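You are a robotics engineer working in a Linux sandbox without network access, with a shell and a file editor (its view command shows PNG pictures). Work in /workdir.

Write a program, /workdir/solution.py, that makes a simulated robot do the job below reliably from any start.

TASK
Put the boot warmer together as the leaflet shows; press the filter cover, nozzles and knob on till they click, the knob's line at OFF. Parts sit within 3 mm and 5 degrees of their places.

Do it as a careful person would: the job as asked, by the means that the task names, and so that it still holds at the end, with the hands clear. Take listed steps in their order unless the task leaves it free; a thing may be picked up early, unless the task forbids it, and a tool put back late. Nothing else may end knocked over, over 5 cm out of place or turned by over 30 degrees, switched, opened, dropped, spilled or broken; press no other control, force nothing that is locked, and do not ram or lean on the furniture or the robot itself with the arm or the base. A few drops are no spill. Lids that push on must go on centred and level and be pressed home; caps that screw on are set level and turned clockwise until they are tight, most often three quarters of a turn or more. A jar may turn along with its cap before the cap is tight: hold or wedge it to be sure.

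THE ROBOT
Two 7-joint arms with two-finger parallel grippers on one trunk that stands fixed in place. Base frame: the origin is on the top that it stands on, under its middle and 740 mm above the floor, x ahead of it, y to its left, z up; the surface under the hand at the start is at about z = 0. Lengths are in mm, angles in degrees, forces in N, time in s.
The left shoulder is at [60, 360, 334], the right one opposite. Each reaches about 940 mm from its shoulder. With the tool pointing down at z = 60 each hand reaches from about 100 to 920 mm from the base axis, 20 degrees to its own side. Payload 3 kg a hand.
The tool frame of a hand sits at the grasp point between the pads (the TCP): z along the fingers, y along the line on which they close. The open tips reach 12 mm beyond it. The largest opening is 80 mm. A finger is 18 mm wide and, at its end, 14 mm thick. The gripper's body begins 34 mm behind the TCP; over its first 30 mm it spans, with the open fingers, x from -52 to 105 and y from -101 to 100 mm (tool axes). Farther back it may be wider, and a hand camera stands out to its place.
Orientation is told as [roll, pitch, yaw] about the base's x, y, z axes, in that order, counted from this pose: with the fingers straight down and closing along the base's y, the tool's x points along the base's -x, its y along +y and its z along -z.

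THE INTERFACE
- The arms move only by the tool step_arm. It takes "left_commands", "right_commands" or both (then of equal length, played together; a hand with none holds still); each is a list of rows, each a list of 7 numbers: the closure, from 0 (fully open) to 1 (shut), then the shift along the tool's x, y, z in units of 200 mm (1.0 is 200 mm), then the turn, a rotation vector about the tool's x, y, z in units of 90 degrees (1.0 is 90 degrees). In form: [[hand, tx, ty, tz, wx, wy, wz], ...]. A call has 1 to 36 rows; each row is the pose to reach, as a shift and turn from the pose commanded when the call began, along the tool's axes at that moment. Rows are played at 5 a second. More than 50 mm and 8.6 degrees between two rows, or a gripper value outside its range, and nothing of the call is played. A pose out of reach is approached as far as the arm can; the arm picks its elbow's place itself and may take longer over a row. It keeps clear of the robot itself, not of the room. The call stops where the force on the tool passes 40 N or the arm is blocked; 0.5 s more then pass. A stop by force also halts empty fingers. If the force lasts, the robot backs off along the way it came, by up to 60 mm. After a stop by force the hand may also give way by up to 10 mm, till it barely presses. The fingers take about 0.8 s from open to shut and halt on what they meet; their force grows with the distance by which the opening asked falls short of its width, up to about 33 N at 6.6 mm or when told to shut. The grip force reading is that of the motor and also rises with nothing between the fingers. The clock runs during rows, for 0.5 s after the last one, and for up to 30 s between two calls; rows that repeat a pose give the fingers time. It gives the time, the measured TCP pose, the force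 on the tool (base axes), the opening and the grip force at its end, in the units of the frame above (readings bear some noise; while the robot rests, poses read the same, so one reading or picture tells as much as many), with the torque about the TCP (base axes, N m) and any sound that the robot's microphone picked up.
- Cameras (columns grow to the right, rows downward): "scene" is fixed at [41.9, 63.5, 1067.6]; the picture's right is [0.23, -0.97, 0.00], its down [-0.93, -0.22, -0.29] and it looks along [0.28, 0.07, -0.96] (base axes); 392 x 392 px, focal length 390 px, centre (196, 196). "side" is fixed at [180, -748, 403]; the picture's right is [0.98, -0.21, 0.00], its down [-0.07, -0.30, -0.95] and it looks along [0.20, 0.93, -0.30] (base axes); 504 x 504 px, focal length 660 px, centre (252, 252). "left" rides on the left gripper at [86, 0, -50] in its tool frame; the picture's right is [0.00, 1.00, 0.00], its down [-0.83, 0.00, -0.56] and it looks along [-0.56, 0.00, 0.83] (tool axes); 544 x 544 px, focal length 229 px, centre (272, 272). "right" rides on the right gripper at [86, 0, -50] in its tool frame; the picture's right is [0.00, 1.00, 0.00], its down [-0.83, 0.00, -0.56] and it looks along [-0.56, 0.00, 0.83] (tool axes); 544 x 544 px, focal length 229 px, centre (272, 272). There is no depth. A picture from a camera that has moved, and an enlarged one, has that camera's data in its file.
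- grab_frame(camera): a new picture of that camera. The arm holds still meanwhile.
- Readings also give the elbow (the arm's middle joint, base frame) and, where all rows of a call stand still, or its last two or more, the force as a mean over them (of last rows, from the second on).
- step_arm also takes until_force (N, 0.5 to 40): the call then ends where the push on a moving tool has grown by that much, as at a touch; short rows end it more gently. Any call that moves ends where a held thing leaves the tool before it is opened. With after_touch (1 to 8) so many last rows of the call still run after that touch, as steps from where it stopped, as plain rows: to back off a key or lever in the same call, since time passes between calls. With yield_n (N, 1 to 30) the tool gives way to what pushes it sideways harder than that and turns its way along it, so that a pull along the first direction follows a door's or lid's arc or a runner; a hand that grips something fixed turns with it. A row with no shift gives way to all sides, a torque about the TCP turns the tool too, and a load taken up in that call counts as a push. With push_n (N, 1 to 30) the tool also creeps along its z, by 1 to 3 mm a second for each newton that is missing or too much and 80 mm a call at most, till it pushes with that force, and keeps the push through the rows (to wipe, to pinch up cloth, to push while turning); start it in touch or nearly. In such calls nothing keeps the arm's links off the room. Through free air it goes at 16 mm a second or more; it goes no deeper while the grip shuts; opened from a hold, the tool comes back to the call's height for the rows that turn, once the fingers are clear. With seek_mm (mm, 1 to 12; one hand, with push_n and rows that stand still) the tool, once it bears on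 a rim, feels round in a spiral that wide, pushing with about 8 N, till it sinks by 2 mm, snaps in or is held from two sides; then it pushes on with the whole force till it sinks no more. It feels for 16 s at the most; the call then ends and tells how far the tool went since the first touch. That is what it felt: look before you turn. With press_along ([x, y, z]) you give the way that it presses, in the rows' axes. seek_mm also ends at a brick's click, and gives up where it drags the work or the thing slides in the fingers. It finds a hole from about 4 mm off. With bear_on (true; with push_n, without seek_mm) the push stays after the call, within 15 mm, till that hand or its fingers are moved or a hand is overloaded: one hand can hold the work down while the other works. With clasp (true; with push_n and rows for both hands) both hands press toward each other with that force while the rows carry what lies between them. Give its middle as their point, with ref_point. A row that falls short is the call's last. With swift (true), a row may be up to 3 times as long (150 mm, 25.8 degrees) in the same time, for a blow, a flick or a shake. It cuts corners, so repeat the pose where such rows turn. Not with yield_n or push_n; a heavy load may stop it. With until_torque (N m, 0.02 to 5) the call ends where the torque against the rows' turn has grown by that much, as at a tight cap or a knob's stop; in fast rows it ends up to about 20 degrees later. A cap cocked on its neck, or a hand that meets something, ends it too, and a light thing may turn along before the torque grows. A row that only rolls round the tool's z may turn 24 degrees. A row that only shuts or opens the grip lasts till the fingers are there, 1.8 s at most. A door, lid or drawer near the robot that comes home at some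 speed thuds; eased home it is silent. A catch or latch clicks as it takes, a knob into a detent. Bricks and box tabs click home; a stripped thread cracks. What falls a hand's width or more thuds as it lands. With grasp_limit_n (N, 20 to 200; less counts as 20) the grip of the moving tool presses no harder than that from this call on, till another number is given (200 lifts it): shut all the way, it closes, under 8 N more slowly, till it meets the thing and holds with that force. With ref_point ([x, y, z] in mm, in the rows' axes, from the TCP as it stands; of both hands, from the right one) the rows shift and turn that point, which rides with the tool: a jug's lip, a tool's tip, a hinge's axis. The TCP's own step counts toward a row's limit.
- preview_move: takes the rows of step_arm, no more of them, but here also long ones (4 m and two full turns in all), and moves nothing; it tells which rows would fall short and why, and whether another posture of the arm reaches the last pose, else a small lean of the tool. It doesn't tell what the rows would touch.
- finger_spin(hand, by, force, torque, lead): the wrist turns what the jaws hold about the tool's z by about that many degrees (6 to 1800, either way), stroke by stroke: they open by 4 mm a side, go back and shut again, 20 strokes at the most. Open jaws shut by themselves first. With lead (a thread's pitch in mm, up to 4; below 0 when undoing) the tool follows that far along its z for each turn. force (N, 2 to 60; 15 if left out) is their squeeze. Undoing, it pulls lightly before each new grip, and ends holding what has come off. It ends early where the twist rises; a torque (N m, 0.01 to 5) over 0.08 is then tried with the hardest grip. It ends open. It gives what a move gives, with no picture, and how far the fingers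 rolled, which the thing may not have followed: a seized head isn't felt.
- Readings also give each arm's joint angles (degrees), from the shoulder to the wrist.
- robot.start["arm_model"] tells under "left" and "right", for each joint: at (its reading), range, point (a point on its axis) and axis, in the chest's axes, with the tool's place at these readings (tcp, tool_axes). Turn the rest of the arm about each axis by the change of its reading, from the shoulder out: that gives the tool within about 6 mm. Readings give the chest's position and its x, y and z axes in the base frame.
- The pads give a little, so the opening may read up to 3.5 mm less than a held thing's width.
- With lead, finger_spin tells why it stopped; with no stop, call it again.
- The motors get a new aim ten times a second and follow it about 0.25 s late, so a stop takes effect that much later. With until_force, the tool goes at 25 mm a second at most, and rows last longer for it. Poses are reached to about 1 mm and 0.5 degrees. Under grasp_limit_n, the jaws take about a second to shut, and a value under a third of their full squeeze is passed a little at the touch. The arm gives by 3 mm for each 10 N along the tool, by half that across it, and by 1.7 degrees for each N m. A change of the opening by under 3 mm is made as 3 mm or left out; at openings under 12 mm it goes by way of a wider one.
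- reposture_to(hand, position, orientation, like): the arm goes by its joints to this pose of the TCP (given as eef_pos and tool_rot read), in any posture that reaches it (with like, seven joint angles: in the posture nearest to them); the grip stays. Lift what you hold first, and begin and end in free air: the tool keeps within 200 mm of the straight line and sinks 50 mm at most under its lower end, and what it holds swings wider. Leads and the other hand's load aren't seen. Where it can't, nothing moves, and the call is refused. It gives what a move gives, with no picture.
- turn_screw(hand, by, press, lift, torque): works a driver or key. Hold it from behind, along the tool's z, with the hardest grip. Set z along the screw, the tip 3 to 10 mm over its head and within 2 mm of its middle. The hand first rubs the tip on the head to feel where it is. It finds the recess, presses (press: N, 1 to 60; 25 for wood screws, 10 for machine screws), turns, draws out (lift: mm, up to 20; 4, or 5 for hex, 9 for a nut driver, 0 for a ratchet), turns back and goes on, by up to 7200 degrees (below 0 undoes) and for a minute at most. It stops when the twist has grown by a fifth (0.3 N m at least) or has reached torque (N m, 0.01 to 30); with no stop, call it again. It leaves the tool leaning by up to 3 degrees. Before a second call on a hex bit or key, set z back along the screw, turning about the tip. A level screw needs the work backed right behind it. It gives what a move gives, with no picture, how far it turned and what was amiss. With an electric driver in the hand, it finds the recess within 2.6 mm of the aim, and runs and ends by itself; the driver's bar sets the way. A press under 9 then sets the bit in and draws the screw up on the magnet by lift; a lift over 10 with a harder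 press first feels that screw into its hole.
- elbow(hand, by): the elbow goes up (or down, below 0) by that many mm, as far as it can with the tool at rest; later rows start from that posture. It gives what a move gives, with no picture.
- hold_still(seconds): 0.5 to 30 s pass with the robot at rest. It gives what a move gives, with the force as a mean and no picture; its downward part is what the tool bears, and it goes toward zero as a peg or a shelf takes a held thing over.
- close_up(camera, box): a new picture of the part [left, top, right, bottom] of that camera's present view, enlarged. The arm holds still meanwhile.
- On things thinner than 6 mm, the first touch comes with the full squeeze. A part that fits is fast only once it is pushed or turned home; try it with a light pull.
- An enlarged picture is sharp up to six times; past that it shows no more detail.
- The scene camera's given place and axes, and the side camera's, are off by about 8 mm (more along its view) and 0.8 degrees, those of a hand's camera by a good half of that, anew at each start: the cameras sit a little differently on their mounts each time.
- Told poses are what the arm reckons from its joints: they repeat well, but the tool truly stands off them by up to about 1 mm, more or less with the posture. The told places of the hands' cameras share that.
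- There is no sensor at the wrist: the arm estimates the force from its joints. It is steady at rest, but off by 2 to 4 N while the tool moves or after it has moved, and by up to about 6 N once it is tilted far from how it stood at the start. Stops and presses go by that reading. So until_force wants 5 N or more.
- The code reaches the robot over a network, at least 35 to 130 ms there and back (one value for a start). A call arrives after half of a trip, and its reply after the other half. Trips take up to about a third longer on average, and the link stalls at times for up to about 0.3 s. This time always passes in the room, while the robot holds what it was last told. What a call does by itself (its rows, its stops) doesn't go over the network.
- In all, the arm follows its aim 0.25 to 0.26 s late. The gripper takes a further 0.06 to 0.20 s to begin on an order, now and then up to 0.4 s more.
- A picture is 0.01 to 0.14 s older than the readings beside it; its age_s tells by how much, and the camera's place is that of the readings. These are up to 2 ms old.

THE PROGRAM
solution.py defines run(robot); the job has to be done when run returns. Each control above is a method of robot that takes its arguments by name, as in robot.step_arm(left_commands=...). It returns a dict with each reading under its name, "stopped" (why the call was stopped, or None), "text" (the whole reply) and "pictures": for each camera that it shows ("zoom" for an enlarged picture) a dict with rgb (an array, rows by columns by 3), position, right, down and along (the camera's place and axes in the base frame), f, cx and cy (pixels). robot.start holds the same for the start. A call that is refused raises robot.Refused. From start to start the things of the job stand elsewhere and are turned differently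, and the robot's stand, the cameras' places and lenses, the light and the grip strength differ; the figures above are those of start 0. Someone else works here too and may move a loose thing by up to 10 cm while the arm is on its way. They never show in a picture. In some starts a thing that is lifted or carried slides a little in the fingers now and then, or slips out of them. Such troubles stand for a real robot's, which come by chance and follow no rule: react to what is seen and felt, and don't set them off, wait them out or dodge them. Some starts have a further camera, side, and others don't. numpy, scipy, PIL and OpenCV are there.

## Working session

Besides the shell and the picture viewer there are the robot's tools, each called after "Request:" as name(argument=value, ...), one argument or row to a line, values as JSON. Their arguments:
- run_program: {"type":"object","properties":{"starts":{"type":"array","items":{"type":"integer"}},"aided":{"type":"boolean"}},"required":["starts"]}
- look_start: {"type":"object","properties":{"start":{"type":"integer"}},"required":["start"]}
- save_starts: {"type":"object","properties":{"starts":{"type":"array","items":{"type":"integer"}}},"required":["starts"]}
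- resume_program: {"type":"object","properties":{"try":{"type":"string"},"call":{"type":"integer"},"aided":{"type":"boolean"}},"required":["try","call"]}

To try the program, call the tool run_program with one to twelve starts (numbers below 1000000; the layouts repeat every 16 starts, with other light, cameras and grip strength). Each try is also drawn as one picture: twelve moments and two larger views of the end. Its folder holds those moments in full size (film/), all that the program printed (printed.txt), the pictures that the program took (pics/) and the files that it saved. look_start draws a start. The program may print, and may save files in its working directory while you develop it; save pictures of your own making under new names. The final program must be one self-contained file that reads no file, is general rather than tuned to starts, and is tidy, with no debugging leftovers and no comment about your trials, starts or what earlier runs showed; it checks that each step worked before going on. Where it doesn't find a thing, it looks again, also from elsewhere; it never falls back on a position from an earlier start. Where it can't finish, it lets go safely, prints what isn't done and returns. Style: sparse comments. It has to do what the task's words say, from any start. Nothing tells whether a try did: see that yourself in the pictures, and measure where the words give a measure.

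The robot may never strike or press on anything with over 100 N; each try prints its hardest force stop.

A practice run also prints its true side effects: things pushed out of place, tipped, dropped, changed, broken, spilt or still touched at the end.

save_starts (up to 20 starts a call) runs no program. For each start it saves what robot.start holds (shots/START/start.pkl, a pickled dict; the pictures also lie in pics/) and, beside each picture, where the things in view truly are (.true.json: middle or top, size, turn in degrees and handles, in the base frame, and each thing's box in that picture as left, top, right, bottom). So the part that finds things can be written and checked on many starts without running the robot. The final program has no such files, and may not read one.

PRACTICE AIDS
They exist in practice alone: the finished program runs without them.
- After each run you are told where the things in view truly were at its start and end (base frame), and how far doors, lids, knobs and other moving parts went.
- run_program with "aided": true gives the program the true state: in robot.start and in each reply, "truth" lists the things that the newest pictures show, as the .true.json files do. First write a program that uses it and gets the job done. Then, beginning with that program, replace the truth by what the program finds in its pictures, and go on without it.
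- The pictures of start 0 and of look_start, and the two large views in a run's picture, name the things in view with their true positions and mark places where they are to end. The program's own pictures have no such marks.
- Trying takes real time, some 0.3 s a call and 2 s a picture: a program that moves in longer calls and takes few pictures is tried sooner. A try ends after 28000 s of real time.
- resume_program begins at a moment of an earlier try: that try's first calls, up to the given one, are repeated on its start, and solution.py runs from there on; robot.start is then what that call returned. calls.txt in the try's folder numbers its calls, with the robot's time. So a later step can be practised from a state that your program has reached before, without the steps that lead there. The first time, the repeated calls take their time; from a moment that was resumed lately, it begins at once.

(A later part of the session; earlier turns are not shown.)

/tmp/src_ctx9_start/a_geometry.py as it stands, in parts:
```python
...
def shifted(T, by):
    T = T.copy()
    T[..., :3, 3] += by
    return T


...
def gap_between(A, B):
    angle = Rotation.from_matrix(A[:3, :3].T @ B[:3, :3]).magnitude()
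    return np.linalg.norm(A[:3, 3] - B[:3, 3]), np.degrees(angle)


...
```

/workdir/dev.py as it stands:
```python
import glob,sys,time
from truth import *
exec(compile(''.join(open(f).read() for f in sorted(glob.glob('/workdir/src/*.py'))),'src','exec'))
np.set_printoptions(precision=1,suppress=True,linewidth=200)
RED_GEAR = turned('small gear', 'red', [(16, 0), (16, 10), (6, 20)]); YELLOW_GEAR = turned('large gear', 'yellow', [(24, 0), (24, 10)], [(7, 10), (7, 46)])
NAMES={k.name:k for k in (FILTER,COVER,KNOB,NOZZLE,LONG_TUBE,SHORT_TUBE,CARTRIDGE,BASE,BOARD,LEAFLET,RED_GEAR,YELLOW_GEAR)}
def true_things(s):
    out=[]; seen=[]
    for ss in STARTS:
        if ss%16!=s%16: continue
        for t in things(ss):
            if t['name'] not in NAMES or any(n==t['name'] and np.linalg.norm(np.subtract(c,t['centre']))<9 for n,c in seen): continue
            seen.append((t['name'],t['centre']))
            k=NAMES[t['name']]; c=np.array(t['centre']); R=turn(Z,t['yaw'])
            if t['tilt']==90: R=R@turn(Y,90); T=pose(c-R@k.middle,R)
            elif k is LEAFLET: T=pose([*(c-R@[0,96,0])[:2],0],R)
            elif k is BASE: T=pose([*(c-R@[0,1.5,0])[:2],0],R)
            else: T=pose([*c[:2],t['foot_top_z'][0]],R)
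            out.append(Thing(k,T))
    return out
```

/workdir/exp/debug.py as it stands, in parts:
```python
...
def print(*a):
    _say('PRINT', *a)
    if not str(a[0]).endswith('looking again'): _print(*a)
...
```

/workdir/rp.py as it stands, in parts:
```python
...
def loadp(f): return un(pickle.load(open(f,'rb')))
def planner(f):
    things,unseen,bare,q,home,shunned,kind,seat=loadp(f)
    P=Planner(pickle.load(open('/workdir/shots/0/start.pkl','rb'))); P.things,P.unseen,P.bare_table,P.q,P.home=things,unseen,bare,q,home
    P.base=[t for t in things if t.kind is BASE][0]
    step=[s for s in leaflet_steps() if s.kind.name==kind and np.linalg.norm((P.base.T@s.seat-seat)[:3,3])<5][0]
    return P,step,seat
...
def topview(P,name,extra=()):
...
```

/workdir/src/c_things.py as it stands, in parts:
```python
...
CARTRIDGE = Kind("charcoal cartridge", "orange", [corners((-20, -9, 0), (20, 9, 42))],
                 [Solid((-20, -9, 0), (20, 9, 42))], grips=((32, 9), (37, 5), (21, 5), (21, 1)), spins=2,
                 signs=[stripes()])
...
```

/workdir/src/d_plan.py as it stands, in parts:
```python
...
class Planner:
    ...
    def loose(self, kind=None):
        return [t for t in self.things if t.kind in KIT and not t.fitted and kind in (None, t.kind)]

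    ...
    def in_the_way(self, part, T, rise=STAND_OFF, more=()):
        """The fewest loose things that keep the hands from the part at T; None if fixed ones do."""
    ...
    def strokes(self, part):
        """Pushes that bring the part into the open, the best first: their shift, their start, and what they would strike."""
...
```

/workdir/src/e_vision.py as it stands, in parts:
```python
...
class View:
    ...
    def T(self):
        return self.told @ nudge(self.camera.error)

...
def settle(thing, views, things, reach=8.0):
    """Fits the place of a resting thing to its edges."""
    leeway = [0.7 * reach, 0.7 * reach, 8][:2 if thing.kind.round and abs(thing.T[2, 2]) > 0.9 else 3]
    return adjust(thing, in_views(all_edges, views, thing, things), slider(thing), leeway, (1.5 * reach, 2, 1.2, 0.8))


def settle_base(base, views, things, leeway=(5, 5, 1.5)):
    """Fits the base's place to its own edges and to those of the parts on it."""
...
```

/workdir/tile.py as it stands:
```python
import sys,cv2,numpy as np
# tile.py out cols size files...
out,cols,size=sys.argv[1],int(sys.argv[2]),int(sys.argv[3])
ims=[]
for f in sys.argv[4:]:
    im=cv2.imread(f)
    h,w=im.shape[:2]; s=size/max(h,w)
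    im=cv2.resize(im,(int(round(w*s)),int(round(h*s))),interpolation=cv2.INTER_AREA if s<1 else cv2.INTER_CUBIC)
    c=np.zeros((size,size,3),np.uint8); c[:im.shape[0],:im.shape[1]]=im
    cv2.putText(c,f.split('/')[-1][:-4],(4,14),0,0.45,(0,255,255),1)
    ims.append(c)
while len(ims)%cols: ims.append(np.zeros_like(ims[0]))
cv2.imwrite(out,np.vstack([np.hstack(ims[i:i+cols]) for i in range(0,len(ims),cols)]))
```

```bash
cd /workdir; for s in 0 3 6 4 12; do echo "=== $s"; grep -E "DROP|INSPECT|TROUBLE|^==.*(ASIDE|NONE)|confirm|STOP" runs/041_start$s/debug.txt | grep -v "sank and" | cut -c1-170 | head -48; done
```

```text
=== 0
  confirm timer knob [282.5 -69.1  10. ] 1.65 True
DROP filter cover [282.5  97.2 204.9]
TROUBLE #84 the nozzle seems to have been moved
DROP air filter [460.  -60.  111.2]
  INSPECT #172 nozzle [ 274.7 -164.4   23.2] -> [ 275.8 -162.4   21. ] tilt 0 share 0.94 3 views 0.95
  INSPECT #194 air filter [495.3 -54.3  18. ] -> [496.8 -53.2  12. ] tilt 0 share 0.98 3 views 1.0
  INSPECT #210 filter cover [102.  114.3  24.9] -> [101.8 114.3  15.2] tilt 2 share 0.94 3 views 0.86
=== 3
  confirm timer knob [290.7 -90.3  10. ] 1.76 True
TROUBLE #75 the filter cover has slipped out of the hand
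TROUBLE #93 the long tube has slipped out of the hand
  INSPECT #173 long tube [256.4 335.2  89.2] -> [256.  336.9  81.5] tilt 0 share 0.82 3 views 0.85
  INSPECT #193 filter cover [159.6 -23.8  20.1] -> [160.1 -22.8  14. ] tilt 0 share 0.98 3 views 0.69
TROUBLE #202 the right hand did not arrive: stopped in row 4 (right hand): the force on the tool changed by as much as was asked; the commanded pose now lies on the row's
  INSPECT #273 air filter [157.  114.5  14.3] -> [157.3 114.9  12. ] tilt 0 share 0.97 3 views 1.0
== #273 air filter short tube [132.2 210.8  50. ] ASIDE [ 520. -280.    0.] tip 0 right tilt 0 z 84 cost 9 13 s
=== 6
  confirm timer knob [207.5  84.4  10. ] 1.8 True
DROP filter cover [283.4 422.7 199.1]
DROP charcoal cartridge [460.  240.  145.2]
DROP nozzle [460.   80.  117.6]
  INSPECT #227 nozzle [491.7 120.4  23.5] -> [491.7 120.3  18.2] tilt 178 share 0.82 3 views 0.93
  INSPECT #247 charcoal cartridge [514.5 189.4  24.9] -> [516.  187.9  21. ] tilt 90 share 0.69 3 views 0.72
  INSPECT #263 filter cover [ 60.8 514.6  21.2] -> [ 60.4 514.6  15. ] tilt 2 share 0.94 3 views 0.75
== #293 filter cover filter cover [ 60.4 514.6  15. ] ASIDE [ 80. 600.   0.] tip 0 left tilt 45 z 20 cost 15 9 s
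== #360 charcoal cartridge NONE 6 s
TROUBLE #360 no charcoal cartridge can be found and reached
== #415 charcoal cartridge NONE 6 s
TROUBLE #415 no charcoal cartridge can be found and reached
== #472 charcoal cartridge NONE 6 s
TROUBLE #472 no charcoal cartridge can be found and reached
== #529 charcoal cartridge NONE 6 s
TROUBLE #529 no charcoal cartridge can be found and reached
== #586 charcoal cartridge NONE 6 s
TROUBLE #586 no charcoal cartridge can be found and reached
== #643 charcoal cartridge NONE 6 s
TROUBLE #643 no charcoal cartridge can be found and reached
== #700 charcoal cartridge NONE 6 s
TROUBLE #700 no charcoal cartridge can be found and reached
=== 4
  confirm timer knob [149.1  64.7  10. ] 1.79 True
DROP charcoal cartridge [ 320.  -100.    94.3]
DROP nozzle [288.3 309.4 186.8]
DROP timer knob [240.   40.  138.3]
  INSPECT #204 nozzle [219.  212.   25.3] -> [218.7 214.5  23.8] tilt 115 share 0.84 3 views 0.91
  INSPECT #225 charcoal cartridge [382.  -95.3  13.1] -> [381.3 -97.9  10.2] tilt 89 share 0.73 3 views 0.44
  INSPECT #246 timer knob [273.9  32.9  14.9] -> [275.2  33.8  10. ] tilt 180 share 0.76 3 views 0.95
== #303 charcoal cartridge long tube [350.2 581.7  80. ] ASIDE [ 140. -120.    0.] tip 0 left tilt 0 z 144 cost 5 6 s
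== #358 charcoal cartridge charcoal cartridge [381.3 -97.9  10.2] ASIDE [399.2 -57.3   9. ] tip 0 left tilt 90 z 21 cost 47 12 s
  INSPECT #446 charcoal cartridge [420.1 -59.3  11.6] -> [419.2 -59.5   9. ] tilt 90 share 0.67 3 views 0.47
== #446 charcoal cartridge charcoal cartridge [419.2 -59.5   9. ] ASIDE [ 400. -120.    0.] tip 15 right tilt 75 z 39 cost 30 2 s
TROUBLE #451 the warmer base seems to have been moved
  INSPECT #522 charcoal cartridge [421.  -59.5   9.5] -> [418.9 -59.5   9. ] tilt 90 share 0.7 3 views 0.46
== #522 charcoal cartridge charcoal cartridge [418.9 -59.5   9. ] ASIDE [ 400. -120.    0.] tip 15 left tilt 75 z 39 cost 28 2 s
  INSPECT #618 charcoal cartridge [ 398.6 -125.5   23.9] -> [ 398.6 -127.5   22.1] tilt 2 share 0.68 3 views 0.93
== #646 timer knob timer knob [274.4  32.6  10. ] ASIDE [400. -60.   0.] tip 105 left tilt -135 z 3 cost 25 5 s
  INSPECT #743 timer knob [402.3 -65.2  19.4] -> [400.4 -65.1  16.7] tilt 90 share 0.9 3 views 0.99
== #743 timer knob timer knob [400.4 -65.1  16.7] ASIDE [ 400. -120.    0.] tip 37 left tilt 75 z 18 cost 25 4 s
  INSPECT #838 timer knob [ 400.  -127.6   14.9] -> [ 399.3 -128.7   11.9] tilt 1 share 0.83 3 views 0.95
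== #1080 nozzle nozzle [218.8 212.8  23.8] ASIDE [178.2 169.5  22. ] tip 0 right tilt -105 z 22 cost 58 26 s
  INSPECT #1173 nozzle [159.3 177.   23.8] -> [156.4 180.5  22. ] tilt 90 share 0.66 3 views 0.91
== #1173 nozzle nozzle [156.4 180.5  22. ] ASIDE [160. 120.   0.] tip 30 right tilt 90 z 22 cost 40 1 s
  INSPECT #1271 nozzle [161.3  98.6  23.7] -> [161.3  99.8  21. ] tilt 0 share 0.79 3 views 0.96
TROUBLE #1325 the nozzle does not go in
  INSPECT #1402 nozzle [477.  -79.9  23.4] -> [476.2 -80.7  22.1] tilt 0 share 0.92 3 views 0.95
=== 12
  confirm timer knob [ 134.8 -136.4   10. ] 1.7 True
DROP filter cover [336.4 201.9 172.3]
DROP charcoal cartridge [220.  280.  146.1]
DROP air filter [391.1 196.8 169.4]
  INSPECT #189 air filter [442.  189.   21.2] -> [444.5 189.4  22.1] tilt 30 share 0.98 3 views 1.0
  INSPECT #208 charcoal cartridge [191.  216.5  22.9] -> [191.5 216.4  21. ] tilt 180 share 0.71 3 views 1.0
  INSPECT #223 filter cover [120.7 222.9  27.4] -> [113.3 226.1  15.6] tilt 180 share 0.97 3 views 0.45
== #223 air filter socket [374.8 103.3  73. ] ASIDE [318.8 103.3  60. ] tip 0 right tilt 0 z 17 cost 5 4 s
== #240 air filter air filter [444.5 189.4  22.1] ASIDE [ 420. -280.    0.] tip 0 right tilt 0 z 28 cost 9 2 s
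  INSPECT #323 air filter [ 420.8 -278.6   15.5] -> [ 420.7 -278.1   13. ] tilt 0 share 1.0 3 views 1.0
== #353 filter cover socket [322.2 102.1  73. ] ASIDE [396.6  82.2  60. ] tip 0 right tilt 0 z 17 cost 5 5 s
== #365 filter cover short tube [ 72.3 208.   50. ] ASIDE [ 520. -320.    0.] tip 0 right tilt 45 z 83 cost 16 16 s
== #389 filter cover filter cover [113.5 226.5  15.6] ASIDE [120. 140.   0.] tip 107 right tilt 150 z 5 cost 28 3 s
  INSPECT #480 filter cover [126.9 138.6  36.5] -> [129.1 141.6  31.2] tilt 90 share 0.91 3 views 0.96
== #480 filter cover filter cover [129.1 141.6  31.2] ASIDE [ 360. -300.    0.] tip 42 right tilt 90 z 18 cost 21 2 s
  INSPECT #574 filter cover [ 355.  -316.4   22.4] -> [ 355.  -314.4   14. ] tilt 0 share 0.76 3 views 0.76
== #639 charcoal cartridge charcoal cartridge [191.6 216.6  21. ] ASIDE [120. 140.   0.] tip 133 right tilt 180 z 10 cost 33 1 s
  INSPECT #730 charcoal cartridge [115.1 140.4  12.1] -> [114.7 141.3   9. ] tilt 90 share 0.72 3 views 0.75
== #730 charcoal cartridge charcoal cartridge [114.7 141.3   9. ] ASIDE [ 359.8 -279.     9. ] tip 0 right tilt 105 z 35 cost 55 18 s
  INSPECT #821 charcoal cartridge [ 360.4 -303.2   14.9] -> [ 359.3 -303.8   10.1] tilt 88 share 0.73 3 views 0.68
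== #821 charcoal cartridge charcoal cartridge [ 359.3 -303.8   10.1] ASIDE [ 385.2 -354.9    9. ] tip 0 left tilt 90 z 21 cost 50 36 s
TROUBLE #846 the charcoal cartridge can't be made out in the hand
  INSPECT #920 charcoal cartridge [ 361.3 -305.    15.7] -> [ 360.6 -305.    10.5] tilt 89 share 0.75 3 views 0.69
== #920 charcoal cartridge charcoal cartridge [ 360.6 -305.    10.5] ASIDE [ 385.4 -355.1    9. ] tip 0 left tilt 90 z 21 cost 51 38 s
TROUBLE #945 the charcoal cartridge can't be made out in the hand
  INSPECT #1020 charcoal cartridge [ 359.4 -308.    12.9] -> [ 361.3 -307.5   10.5] tilt 88 share 0.74 3 views 0.68
== #1020 charcoal cartridge charcoal cartridge [ 361.3 -307.5   10.5] ASIDE [ 99.  139.1   9. ] tip 0 right tilt 90 z 21 cost 57 23 s
TROUBLE #1040 the charcoal cartridge can't be made out in the hand
  INSPECT #1111 charcoal cartridge [ 362.6 -309.7   11.3] -> [ 361.2 -309.6   10.2] tilt 88 share 0.74 3 views 0.69
== #1111 charcoal cartridge charcoal cartridge [ 361.2 -309.6   10.2] ASIDE [ 99.  138.8   9. ] tip 0 right tilt 90 z 21 cost 57 30 s
TROUBLE #1131 the charcoal cartridge can't be made out in the hand
  INSPECT #1202 charcoal cartridge [ 360.5 -311.5   18.5] -> [ 361.  -311.3    9. ] tilt 90 share 0.7 3 views 0.65
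== #1202 charcoal cartridge charcoal cartridge [ 361.  -311.3    9. ] ASIDE [ 99.1 138.4   9. ] tip 0 right tilt -75 z 39 cost 57 25 s
  INSPECT #1293 charcoal cartridge [120.5 140.5  13.2] -> [118.6 141.    9. ] tilt 90 share 0.7 3 views 0.74
== #1293 charcoal cartridge charcoal cartridge [118.6 141.    9. ] ASIDE [ 360. -300.    0.] tip 10 right tilt -45 z 29 cost 30 2 s
  INSPECT #1385 charcoal cartridge [ 367.1 -303.9   27.6] -> [ 365.2 -303.9   21. ] tilt 0 share 0.68 3 views 0.81
```

```bash
cd /workdir && export OMP_NUM_THREADS=1; sed -n '/^== #193/,/#202/p' runs/041_start3/debug.txt | cut -c1-200; echo; sed -n '/^== #12[789]/,/TROUBLE #1325/p' runs/041_start4/debug.txt | cut -c1-200 | tail -42; ls runs/041_start12/v84*jpg; cat > /tmp/x.py <<'E'
import sys; sys.path.insert(0,'/workdir')
from rp import *
P,step,seat=planner('runs/041_start6/p360.pkl'); part=P.loose(CARTRIDGE)[0]
topview(P,'/tmp/tv0.png',part.solids)
print(P.in_the_way(part,part.T), [(s.round(),[t.kind.name for t in st]) for s,_,st in P.strokes(part)])
E
python3 /tmp/x.py; python3 tile.py /tmp/t.png 2 700 /tmp/tv0.png $(ls runs/041_start12/v846*jpg)
```

```text
== #193 air filter air filter [157.4 114.5  12. ] FIT right tilt 15 z 27 cost 10 4 s
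  #194 t282.8 step r  [ 310.2 -217.3  275.4] F [-1.1 -0.8 -1.3] gap 58.8 0.0   
  #198 t288.9 step r  [159.6 113.3  82.3] F [1.  1.8 0.1] gap 58.8 0.0   
    @199 settle_base warmer base -> [312.5 134.8   0. ] by [-14.5   3.    0. ] [0.  0.  0.6] [0.38, 56.0]
    @199 settle air filter -> [157.2 114.1   0. ] by [-0.2 -0.3  0. ] [0. 0. 0.] [1.0, 70.0]
    @199 settle short tube -> [132.  211.3   0. ] by [-0.2  0.5  0. ] [0. 0. 0.] [0.94, 109.0]
    @199 settle filter cover -> [160.1 -23.8   0. ] by [-0.1 -1.   0. ] [0. 0. 0.] [0.99, 70.0]
    @200 settle air filter -> [157.  114.1   0. ] by [-0.3 -0.3  0. ] [0. 0. 0.] [1.0, 70.0]
  #201 t290.1 step r  [158.1 114.1  71.6] F [-0.2  1.5 -0.2] gap 58.8 0.2   
  #202 t292.1 step r {'until_force': 10} [158.9 114.4  45.4] F [-1.2  0.7 -1.1] gap 58.8 0.1 touch  

  #1276 t1902.1 step r  [ 136.6 -359.9  864. ] F [-3.2 -2.  -0.6] gap 57.5 0.0   
  #1280 t1908.5 step r  [162.3 100.1  80.6] F [-0.2 -0.7 -1.8] gap 57.5 0.0   
    @1281 settle nozzle -> [160.5  99.2   0. ] by [-0.8 -0.6  0. ] [0. 0. 0.] [0.97, 92.0]
    @1282 settle nozzle -> [160.4  99.3   0. ] by [-0.9 -0.5  0. ] [0. 0. 0.] [0.94, 88.0]
  #1283 t1909.7 step r  [160.5 100.1  70.2] F [-0.5 -0.5 -2.3] gap 57.5 0.2   
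  #1284 t1912.5 step r {'until_force': 10} [161.   99.6  25.3] F [-0.5  0.7 -2.4] gap 57.5 0.0   
  #1285 t1914.8 step r {'grasp_limit_n': 200} [161.2 101.3  25.3] F [-0.9  0.8 -1.4] gap 42.8 31.5   
  #1286 t1916.4 step r  [161.  100.5  79.9] F [-1.6 -0.6 -4. ] gap 42.8 31.0   
    @1287 settle_held nozzle -> [159.5  99.6  55.9] by [-0.1  0.4  1.3] [-0.  0. -0.] 0.95
    @1294 settle_held nozzle -> [412.2 366.7 250.7] by [ 0.9 -0.5  0.4] [ 0. -0. -0.] 0.93
  #1295 t1927.5 step r  [409.6 366.2 265.5] F [-2.4 -0.8 -0.8] gap 42.8 31.2   
    @1296 settle_base warmer base -> [368.6 228.1   0. ] by [ 0.2 -4.4  0. ] [0.  0.  0.7] [0.51, 474.0]
  #1297 t1929.2 step r  [407.1 362.9 254.6] F [-2.3  0.2 -1.7] gap 42.8 30.9   
    @1299 settle_held nozzle -> [409.5 363.1 230.7] by [-0.1 -0.2 -0.2] [ 0. -0.  0.] 0.94
    @1299 settle long tube -> [407.8 362.6  62. ] by [-2.3 -0.6  0. ] [0. 0. 0.] [0.66, 101.0]
  #1300 t1930.9 step r  [405.9 362.6 249.7] F [-1.7 -0.2 -0.8] gap 42.8 30.7   
  #1301 t1932.4 step r {'until_force': 8} [406.1 362.7 246.8] F [-1.7 -0.5  0. ] gap 42.8 31.4 touch  
  #1302 t1949.6 step r {'push_n': 10, 'seek_mm': 3} [407.5 360.4 246.9] F [-2.2  0.4  7.5] gap 42.8 31.0   [1.0, -2.2, 0.0]
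    @1303 settle_held nozzle -> [410.  360.8 222.8] by [ 0.2 -0.1 -0.2] [ 0. -0. -0.] 0.94
  #1304 t1951.3 step r  [407.1 359.5 283.3] F [-2.5 -0.5 -1.9] gap 42.8 30.6   
  #1305 t1952.5 step r  [407.3 363.1 265.8] F [-3.1 -1.8 -1.7] gap 42.8 31.2   
    @1306 settle_base warmer base -> [368.9 227.8   0. ] by [ 0.3 -0.3  0. ] [ 0.   0.  -0.2] [0.54, 461.0]
  #1307 t1954.2 step r  [408.3 362.5 255.6] F [-3.1 -1.4  0.2] gap 42.8 31.1   
    @1309 settle_held nozzle -> [411.  362.9 231.7] by [0.3 0.1 0.2] [ 0. -0. -0.] 0.92
    @1309 settle long tube -> [408.5 362.   62. ] by [-2.3 -0.8  0. ] [0. 0. 0.] [0.63, 101.0]
  #1310 t1955.9 step r  [406.5 361.9 249.4] F [-2.6 -1.3  0. ] gap 42.8 31.2   
  #1311 t1957.1 step r  [405.2 361.4 248.4] F [-2.4 -0.9 -0.8] gap 42.8 31.0   
  #1312 t1958.5 step r {'until_force': 8} [405.5 361.4 246.8] F [-2.9 -0.7  0. ] gap 42.8 30.5 touch  
  #1313 t1975.7 step r {'push_n': 10, 'seek_mm': 3} [407.9 362.4 246.9] F [-4.3 -1.2  7.9] gap 42.8 30.7   [1.9, 0.5, 0.0]
    @1314 settle_held nozzle -> [410.6 363.  222.9] by [-0.1  0.2 -0.1] [ 0. -0. -0.] 0.96
  #1315 t1977.3 step r  [407.7 361.9 283.2] F [-3.  -1.8 -1.6] gap 42.8 30.9   
  #1316 t1978.5 step r  [408.1 362.6 265.9] F [-2.9 -1.3 -2.3] gap 42.8 30.5   
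    @1317 settle_base warmer base -> [368.7 227.9   0. ] by [-0.2  0.1  0. ] [0.  0.  0.1] [0.54, 463.0]
  #1318 t1980.2 step r  [408.3 362.3 254.8] F [-2.7 -0.4 -0.8] gap 42.8 31.1   
    @1320 settle_held nozzle -> [410.8 362.8 231.3] by [ 0.1 -0.1  0.5] [ 0.1 -0.1 -0. ] 0.94
    @1320 settle long tube -> [407.3 361.5  62. ] by [-2.9 -1.5  0. ] [0. 0. 0.] [0.66, 101.0]
  #1321 t1982.0 step r  [404.3 361.  249.9] F [-2.  -0.6 -1.7] gap 42.8 31.0   
  #1322 t1983.5 step r {'until_force': 8} [404.8 361.5 246.8] F [-2.6 -0.2 -0.7] gap 42.8 30.9 touch  
  #1323 t2000.6 step r {'push_n': 10, 'seek_mm': 3} [405.1 358.8 246.7] F [-2.   0.4  6.3] gap 42.8 31.2   [0.2, -2.3, 0.1]
    @1324 settle_held nozzle -> [408.1 359.7 223. ] by [ 0.3  0.4 -0.2] [ 0. -0. -0.] 0.96
  #1325 t2002.3 step r  [405.4 358.3 283.3] F [-3.1 -0.7 -2.8] gap 42.8 31.0   
TROUBLE #1325 the nozzle does not go in
runs/041_start12/v840_settle_held_cart.jpg
runs/041_start12/v846_settle_held_cart.jpg
None []
```

View /tmp/t.png

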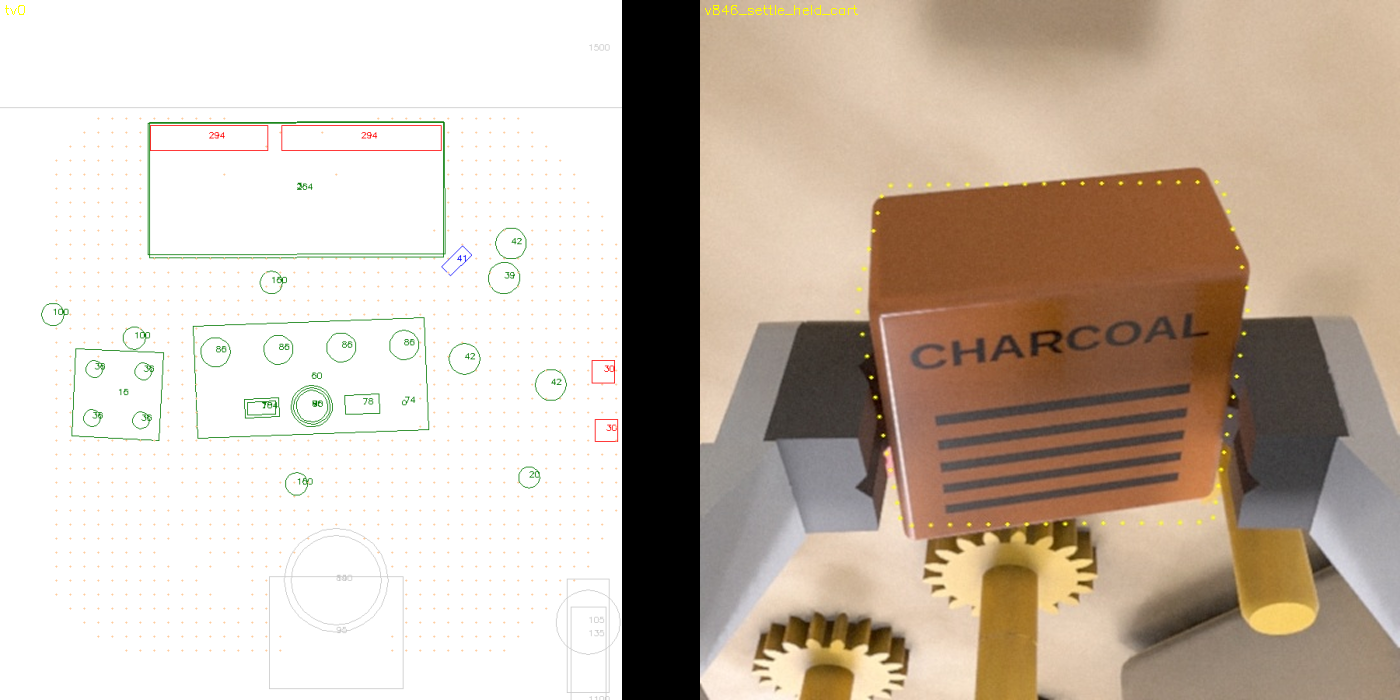

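```bash
cd /workdir && export OMP_NUM_THREADS=1; sed -n '/^== #821/,/TROUBLE/p' runs/041_start12/debug.txt | cut -c1-150; ls runs/041_start4/v129[4-9]*jpg; python3 tile.py /tmp/t.png 2 750 runs/041_start4/v1296*jpg runs/041_start4/v1299_settle_tube.jpg;  sed -n '/^== #140/,$p' runs/041_start4/debug.txt | cut -c1-150
```

```text
== #821 charcoal cartridge charcoal cartridge [ 359.3 -303.8   10.1] ASIDE [ 385.2 -354.9    9. ] tip 0 left tilt 90 z 21 cost 50 36 s
  #827 t1311.0 step l  [118.8 310.8 863.8] F [-2.7  1.2  1.6] gap 53.6 0.0   
  #833 t1321.4 step l  [ 360.9 -303.5   76.2] F [-1.7 -0.8  0.6] gap 53.6 0.1   
    @834 settle_base warmer base -> [348.3  36.5   0. ] by [3.  0.1 0. ] [ 0.   0.  -1.1] [0.73, 30.0]
    @834 settle nozzle -> [ 458.9 -184.     0. ] by [0. 0. 0.] [0. 0. 0.] [0.0, 0.0]
    @834 settle nozzle -> [ 364.2 -195.3    0. ] by [-1.5  2.4  0. ] [0. 0. 0.] [0.97, 101.0]
    @834 settle nozzle -> [ 277.1 -253.1    0. ] by [-2.6  0.8  0. ] [0. 0. 0.] [0.91, 64.0]
    @834 settle nozzle -> [ 198.6 -236.2    0. ] by [-2.9  1.3  0. ] [0. 0. 0.] [0.79, 106.0]
    @834 settle short tube -> [ 519.1 -320.2    0. ] by [0.9 1.2 0. ] [0. 0. 0.] [0.8, 5.0]
    @834 settle charcoal cartridge -> [ 355.6 -283.     9.5] by [-3.5 -0.2  0. ] [0.  0.  2.9] [0.79, 70.0]
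    @835 settle charcoal cartridge -> [ 355.9 -283.3    9.5] by [-3.2 -0.5  0. ] [0.  0.  2.1] [0.6, 70.0]
  #836 t1323.2 step l  [ 357.8 -303.3   65.5] F [-1.4 -0.7  0.1] gap 53.6 0.1   
  #837 t1325.8 step l {'until_force': 10} [ 358.9 -304.1   20.4] F [-2.4  0.1  0.8] gap 53.6 0.1   
  #838 t1327.3 step l {'grasp_limit_n': 200} [ 358.9 -304.1   20.4] F [-2.4  0.1  0.8] gap 40.3 28.3   
  #839 t1328.9 step l  [ 358.9 -304.6   75.8] F [-2.6  0.3  0.2] gap 40.3 27.9   
    @840 settle_held charcoal cartridge -> [ 355.9 -283.3   64.7] by [-0.5  0.4 -0.1] [ 0.  0. -0.] 0.39
    @846 settle_held charcoal cartridge -> [ 385.7 -355.6   63.8] by [ 0.1 -1.  -0.2] [-0.  0. -0.] 0.44
TROUBLE #846 the charcoal cartridge can't be made out in the hand
runs/041_start4/v1294_settle_held_nozz.jpg
runs/041_start4/v1296_settle_base_base.jpg
runs/041_start4/v1299_settle_held_nozz.jpg
runs/041_start4/v1299_settle_tube.jpg
== #1402 nozzle nozzle [476.2 -80.7  22.1] FIT left tilt 0 z 26 cost 5 1 s
  #1407 t2116.3 step l  [118.4 311.4 863.9] F [-1.1 -0.7 -1.6] gap 58.0 0.0   
  #1411 t2122.7 step l  [476.9 -80.5  81.8] F [-1.4  0.1 -0.7] gap 58.0 0.1   
    @1412 settle nozzle -> [477.7 -77.5   1.1] by [1.5 3.2 0. ] [0. 0. 0.] [0.53, 94.0]
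    @1413 settle nozzle -> [477.9 -77.1   1.1] by [1.7 3.6 0. ] [0. 0. 0.] [0.66, 92.0]
  #1414 t2124.0 step l  [476.9 -77.2  70.6] F [ 0.5 -0.9  1. ] gap 58.0 0.0   
  #1415 t2126.6 step l {'until_force': 10} [478.3 -77.2  27.5] F [-1.4 -1.3  1.1] gap 58.0 0.1   
  #1416 t2128.2 step l {'grasp_limit_n': 200} [478.5 -77.   27.4] F [-0.9 -0.4  0.5] gap 42.8 30.7   
  #1417 t2129.8 step l  [478.4 -76.4  81.9] F [-0.4 -0.4 -2.6] gap 42.8 30.8   
    @1418 settle_held nozzle -> [479.7 -76.8  53.3] by [ 1.4 -0.6 -2.3] [0.1 0.1 0. ] 1.0
    @1422 settle_held nozzle -> [411.4 366.1 249.3] by [0.3 0.2 0. ] [0.1 0.  0. ] 0.94
  #1423 t2138.8 step l  [410.4 368.1 271.5] F [-1.3 -0.9 -0.4] gap 42.8 31.0   
    @1424 settle_base warmer base -> [370.2 233.2   0. ] by [1.7 1.1 0. ] [ 0.   0.  -0.4] [0.55, 562.0]
  #1425 t2140.5 step l  [412.8 367.6 259.1] F [-0.2  0.8 -0.2] gap 42.8 31.4   
    @1427 settle_held nozzle -> [413.8 367.4 230.6] by [-0.5  0.1 -0. ] [ 0.1  0.  -0. ] 0.81
    @1427 settle long tube -> [414.7 367.8  62. ] by [ 0.4  0.2 -0. ] [0. 0. 0.] [0.51, 107.0]
  #1428 t2142.5 step l  [413.3 367.9 254.5] F [ 0.9 -0.8 -0.5] gap 42.8 31.2   
  #1429 t2144.5 step l {'until_force': 8} [413.9 368.6 241.8] F [-0.9 -0.1 -1.6] gap 42.8 30.6 touch  
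  #1430 t2147.0 step l {'push_n': 29} [415.9 367.8 234.8] F [-3.5  0.  28.3] gap 42.8 30.8  HEARD snap 
  #1431 t2149.3 step l  [415.7 367.6 234.9] F [-1.  -0.1  0.2] gap 57.8 0.2   
  #1432 t2150.7 step l  [413.4 367.9 264.5] F [-0.4 -1.  -1.7] gap 57.8 0.0   
```

View /tmp/t.png

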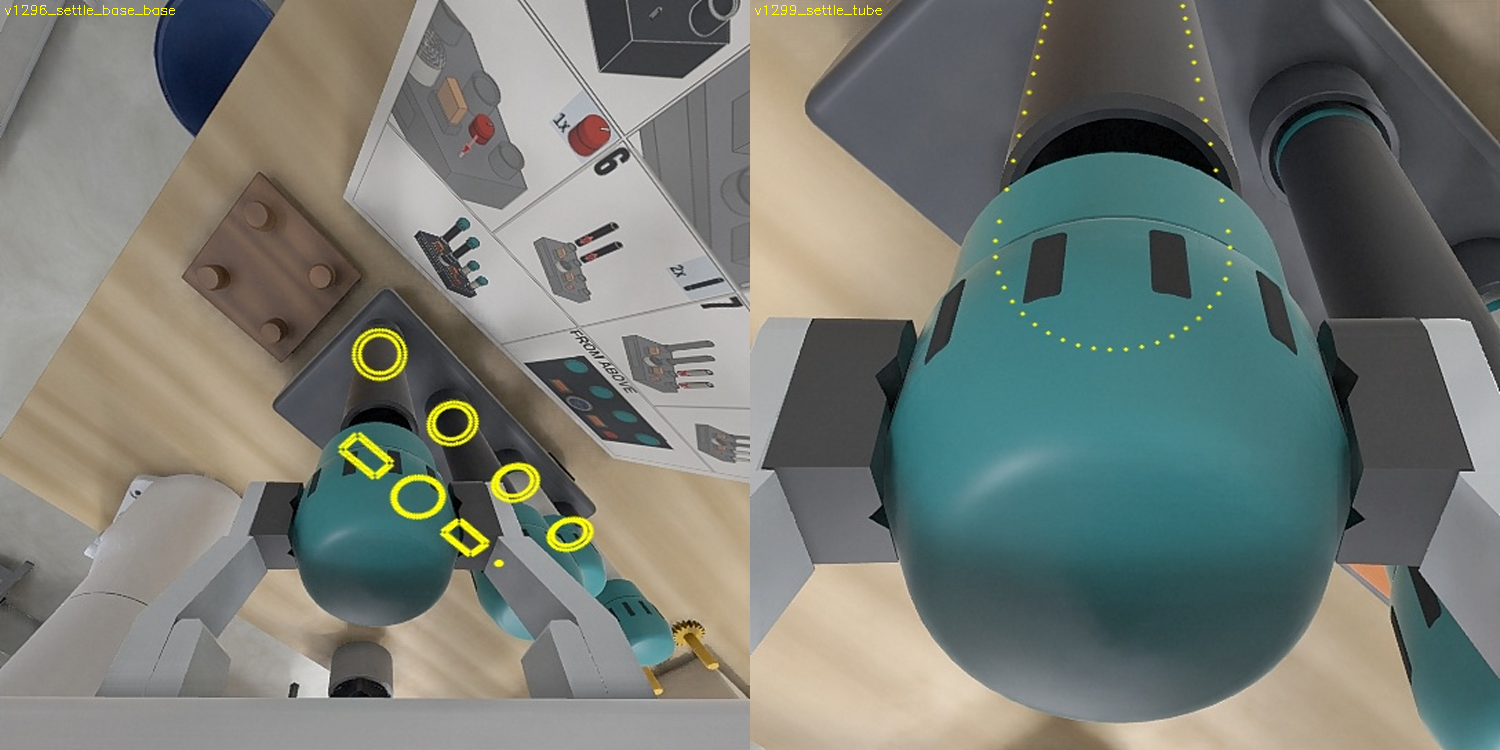

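```bash
cd /workdir && export OMP_NUM_THREADS=1; grep -E "^== .*FIT|settle_base|settle (long|short)|seek" runs/041_start4/debug.txt | awk '/^==/{p=1} p' | cut -c1-130 | tail -62 | grep -v "\[0.0, 0.0\]" | head -50; cat > /tmp/x.py <<'E'
import sys; sys.path.insert(0,'/workdir')
from rp import *
name,thing,args,k=loadp('runs/041_start4/v1296_settle_base_base.pkl')
print(args[0][0].camera.error, thing.T[:3,3])
T0=thing.T
for lee in ((5,5,1.5),(2,2,.5),(1,1,.3),(.3,.3,.1)):
    thing.T=T0; 
    print(lee,settle_base(thing,args[0],args[1],lee),thing.T[:3,3],gap_between(thing.T,T0))
name,thing,args,k=loadp('runs/041_start4/v1299_settle_tube.pkl'); T0=thing.T
for off in ((0,0,0),(2,2,0),(4,4,0),(5,5,0)):
  for reach in (4,1.5):
    thing.T=shifted(T0,off); print(off,reach,settle(thing,args[0],args[1],reach),thing.T[:3,3])
E
python3 /tmp/x.py
```

```text
== #331 charcoal cartridge charcoal cartridge [252.3 514.8  21. ] FIT left tilt 30 z 43 cost 16 3 s
    @338 settle_base warmer base -> [373.1 229.4   0. ] by [ 3.1 -1.   0. ] [0.  0.  0.3] [0.8, 15.0]
    @338 settle long tube -> [164.3 439.4   0. ] by [-1.3  0.8  0. ] [0. 0. 0.] [0.81, 108.0]
    @338 settle short tube -> [242.2 375.8   0. ] by [-0.5  0.3  0. ] [0. 0. 0.] [0.75, 63.0]
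    @338 settle short tube -> [238.  438.7   0. ] by [-0.5  1.2  0. ] [0. 0. 0.] [0.84, 274.0]
    @349 settle_base warmer base -> [370.8 235.    0. ] by [0.8 4.5 0. ] [0.  0.  0.3] [0.74, 314.0]
    @352 settle_base warmer base -> [370.9 235.    0. ] by [ 0.1 -0.   0. ] [0. 0. 0.] [0.7, 319.0]
    @451 settle_base warmer base -> [364.7 234.4   0. ] by [-3.8  2.4  0. ] [ 0.   0.  -0.3] [0.3, 104.0]
== #618 charcoal cartridge charcoal cartridge [ 398.6 -127.5   22.1] FIT right tilt 0 z 44 cost 6 0 s
    @637 settle_base warmer base -> [368.6 231.2  -0. ] by [-0.  -1.1  0. ] [ 0.   0.  -0.1] [0.78, 445.0]
    @640 settle_base warmer base -> [368.7 231.    0. ] by [ 0.2 -0.2  0. ] [ 0.   0.  -0.1] [0.77, 485.0]
== #838 timer knob timer knob [ 399.3 -128.7   11.9] FIT right tilt 0 z 17 cost 6 2 s
    @853 settle_base warmer base -> [370.8 232.7   0. ] by [2.2 0.6 0. ] [0. 0. 0.] [0.68, 212.0]
    @856 settle_base warmer base -> [371.3 233.2   0. ] by [0.5 0.5 0. ] [ 0.  0. -0.] [0.81, 186.0]
== #868 long tube long tube [ 137.5 -122.3   80. ] FIT left tilt 0 z 144 cost 2 8 s
    @878 settle long tube -> [ 140.5 -119.2    0. ] by [2.9 3.1 0. ] [0. 0. 0.] [0.6, 274.0]
    @879 settle long tube -> [ 139.8 -119.4    0. ] by [2.3 2.9 0. ] [0. 0. 0.] [0.76, 274.0]
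    @891 settle_base warmer base -> [370.3 232.5   0. ] by [-0.5 -0.2  0. ] [0.  0.  0.3] [0.66, 372.0]
    @894 settle_base warmer base -> [370.8 234.1   0. ] by [0.4 1.6 0. ] [ 0.   0.  -0.2] [0.63, 685.0]
== #901 long tube long tube [165.7 438.6  80. ] FIT left tilt 60 z 142 cost 18 6 s
    @907 settle long tube -> [164.5 439.    0. ] by [-1.2  0.4  0. ] [0. 0. 0.] [0.86, 194.0]
    @907 settle short tube -> [242.7 376.    0. ] by [0.1 0.4 0. ] [0. 0. 0.] [0.96, 83.0]
    @907 settle short tube -> [238.6 438.2   0. ] by [0.2 0.7 0. ] [0. 0. 0.] [0.71, 149.0]
    @908 settle long tube -> [164.6 439.    0. ] by [-1.2  0.4  0. ] [0. 0. 0.] [0.92, 236.0]
    @921 settle_base warmer base -> [369.8 235.4   0. ] by [-0.5  2.9  0. ] [ 0.   0.  -0.1] [0.66, 429.0]
    @924 settle_base warmer base -> [369.8 235.7   0. ] by [0.  0.3 0. ] [0. 0. 0.] [0.66, 457.0]
== #931 short tube short tube [242.6 375.6  50. ] FIT right tilt 15 z 84 cost 10 10 s
    @943 settle short tube -> [243.8 377.4   0. ] by [1.2 1.8 0. ] [0. 0. 0.] [0.82, 261.0]
    @943 settle short tube -> [239.4 440.1   0. ] by [1.  2.6 0. ] [0. 0. 0.] [0.86, 259.0]
    @944 settle short tube -> [243.8 377.4   0. ] by [1.2 1.8 0. ] [0. 0. 0.] [0.96, 274.0]
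    @955 settle_base warmer base -> [368.7 233.4   0. ] by [-1.1 -1.9  0. ] [ 0.   0.  -0.2] [0.74, 589.0]
    @958 settle_base warmer base -> [368.7 233.6   0. ] by [-0.   0.2  0. ] [0. 0. 0.] [0.69, 673.0]
== #965 short tube short tube [238.4 437.5  50. ] FIT right tilt 30 z 84 cost 8 4 s
    @971 settle short tube -> [239.4 439.3   0. ] by [1.1 1.8 0. ] [0. 0. 0.] [0.85, 240.0]
    @972 settle short tube -> [239.4 439.4   0. ] by [1.1 1.9 0. ] [0. 0. 0.] [0.94, 270.0]
    @984 settle_base warmer base -> [368. 234.   0.] by [-0.7  0.6 -0. ] [0.  0.  0.2] [0.77, 682.0]
    @987 settle_base warmer base -> [368. 234.   0.] by [ 0.1 -0.   0. ] [ 0.   0.  -0.1] [0.77, 730.0]
== #994 nozzle nozzle [ 495.8 -110.5   21. ] FIT right tilt 0 z 26 cost 3 1 s
    @1010 settle_base warmer base -> [367.8 233.3   0. ] by [-0.1 -0.7  0. ] [ 0.  0. -0.] [0.8, 684.0]
    @1013 settle short tube -> [408.8  98.   62. ] by [-0.  0.  0.] [0. 0. 0.] [0.94, 99.0]
== #1018 nozzle nozzle [ 296.  -112.1   21. ] FIT left tilt 0 z 26 cost 4 2 s
    @1040 settle_base warmer base -> [371.3 233.2   0. ] by [ 3.5 -0.1  0. ] [ 0.   0.  -0.2] [0.69, 607.0]
    @1043 settle short tube -> [413.2 187.5  62. ] by [ 0.4 -0.3  0. ] [0. 0. 0.] [0.89, 96.0]
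== #1048 nozzle nozzle [323.3  -0.9  21. ] FIT right tilt 0 z 26 cost 6 1 s
    @1070 settle_base warmer base -> [369.6 231.2   0. ] by [-1.7 -2.   0. ] [ 0.  0. -0.] [0.65, 862.0]
    @1073 settle long tube -> [410.6 276.3  62. ] by [-1.5  0.6  0. ] [0. 0. 0.] [0.7, 107.0]
  #1077 t1587.3 step r {'push_n': 10, 'seek_mm': 3} [413.1 278.9 237.1] F [-0.7 -0.8  5.7] gap 42.8 31.1   [1.8, 1.4, -3.5]
== #1271 nozzle nozzle [161.3  99.8  21. ] FIT right tilt 15 z 25 cost 8 4 s
    @1296 settle_base warmer base -> [368.6 228.1   0. ] by [ 0.2 -4.4  0. ] [0.  0.  0.7] [0.51, 474.0]
    @1299 settle long tube -> [407.8 362.6  62. ] by [-2.3 -0.6  0. ] [0. 0. 0.] [0.66, 101.0]
[ 1.3 -2.6  3.1 -0.8 -0.3 -0. ] [368.3 232.5   0. ]
(5, 5, 1.5) (np.float64(0.48945147679324896), 474) [368.6 228.    0. ] (np.float64(4.42189328534887), np.float64(0.7031801101714185))
(2, 2, 0.5) (np.float64(0.43125), 480) [369.6 229.4   0. ] (np.float64(3.3717651020215924), np.float64(0.20150989192891927))
(1, 1, 0.3) (np.float64(0.42677824267782427), 478) [369.8 230.3   0. ] (np.float64(2.6610010137289137), np.float64(0.08642570370035894))
(0.3, 0.3, 0.1) (np.float64(0.26526315789473687), 475) [368.8 232.1   0. ] (np.float64(0.5434958731657843), np.float64(0.09889979655909391))
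(0, 0, 0) 4 (np.float64(0.6407766990291263), 103) [408.  362.7  62. ]
(0, 0, 0) 1.5 (np.float64(0.5922330097087378), 103) [409.5 363.6  62. ]
(2, 2, 0) 4 (np.float64(0.5825242718446602), 103) [409.1 363.5  62. ]
(2, 2, 0) 1.5 (np.float64(0.38235294117647056), 102) [412.2 365.4  62. ]
(4, 4, 0) 4 (np.float64(0.4803921568627451), 102) [414.3 366.6  62. ]
(4, 4, 0) 1.5 (np.float64(0.46534653465346537), 101) [414.3 366.7  62. ]
(5, 5, 0) 4 (np.float64(0.46), 100) [414.4 366.6  62. ]
(5, 5, 0) 1.5 (np.float64(0.5370370370370371), 108) [414.6 366.8  62. ]
```

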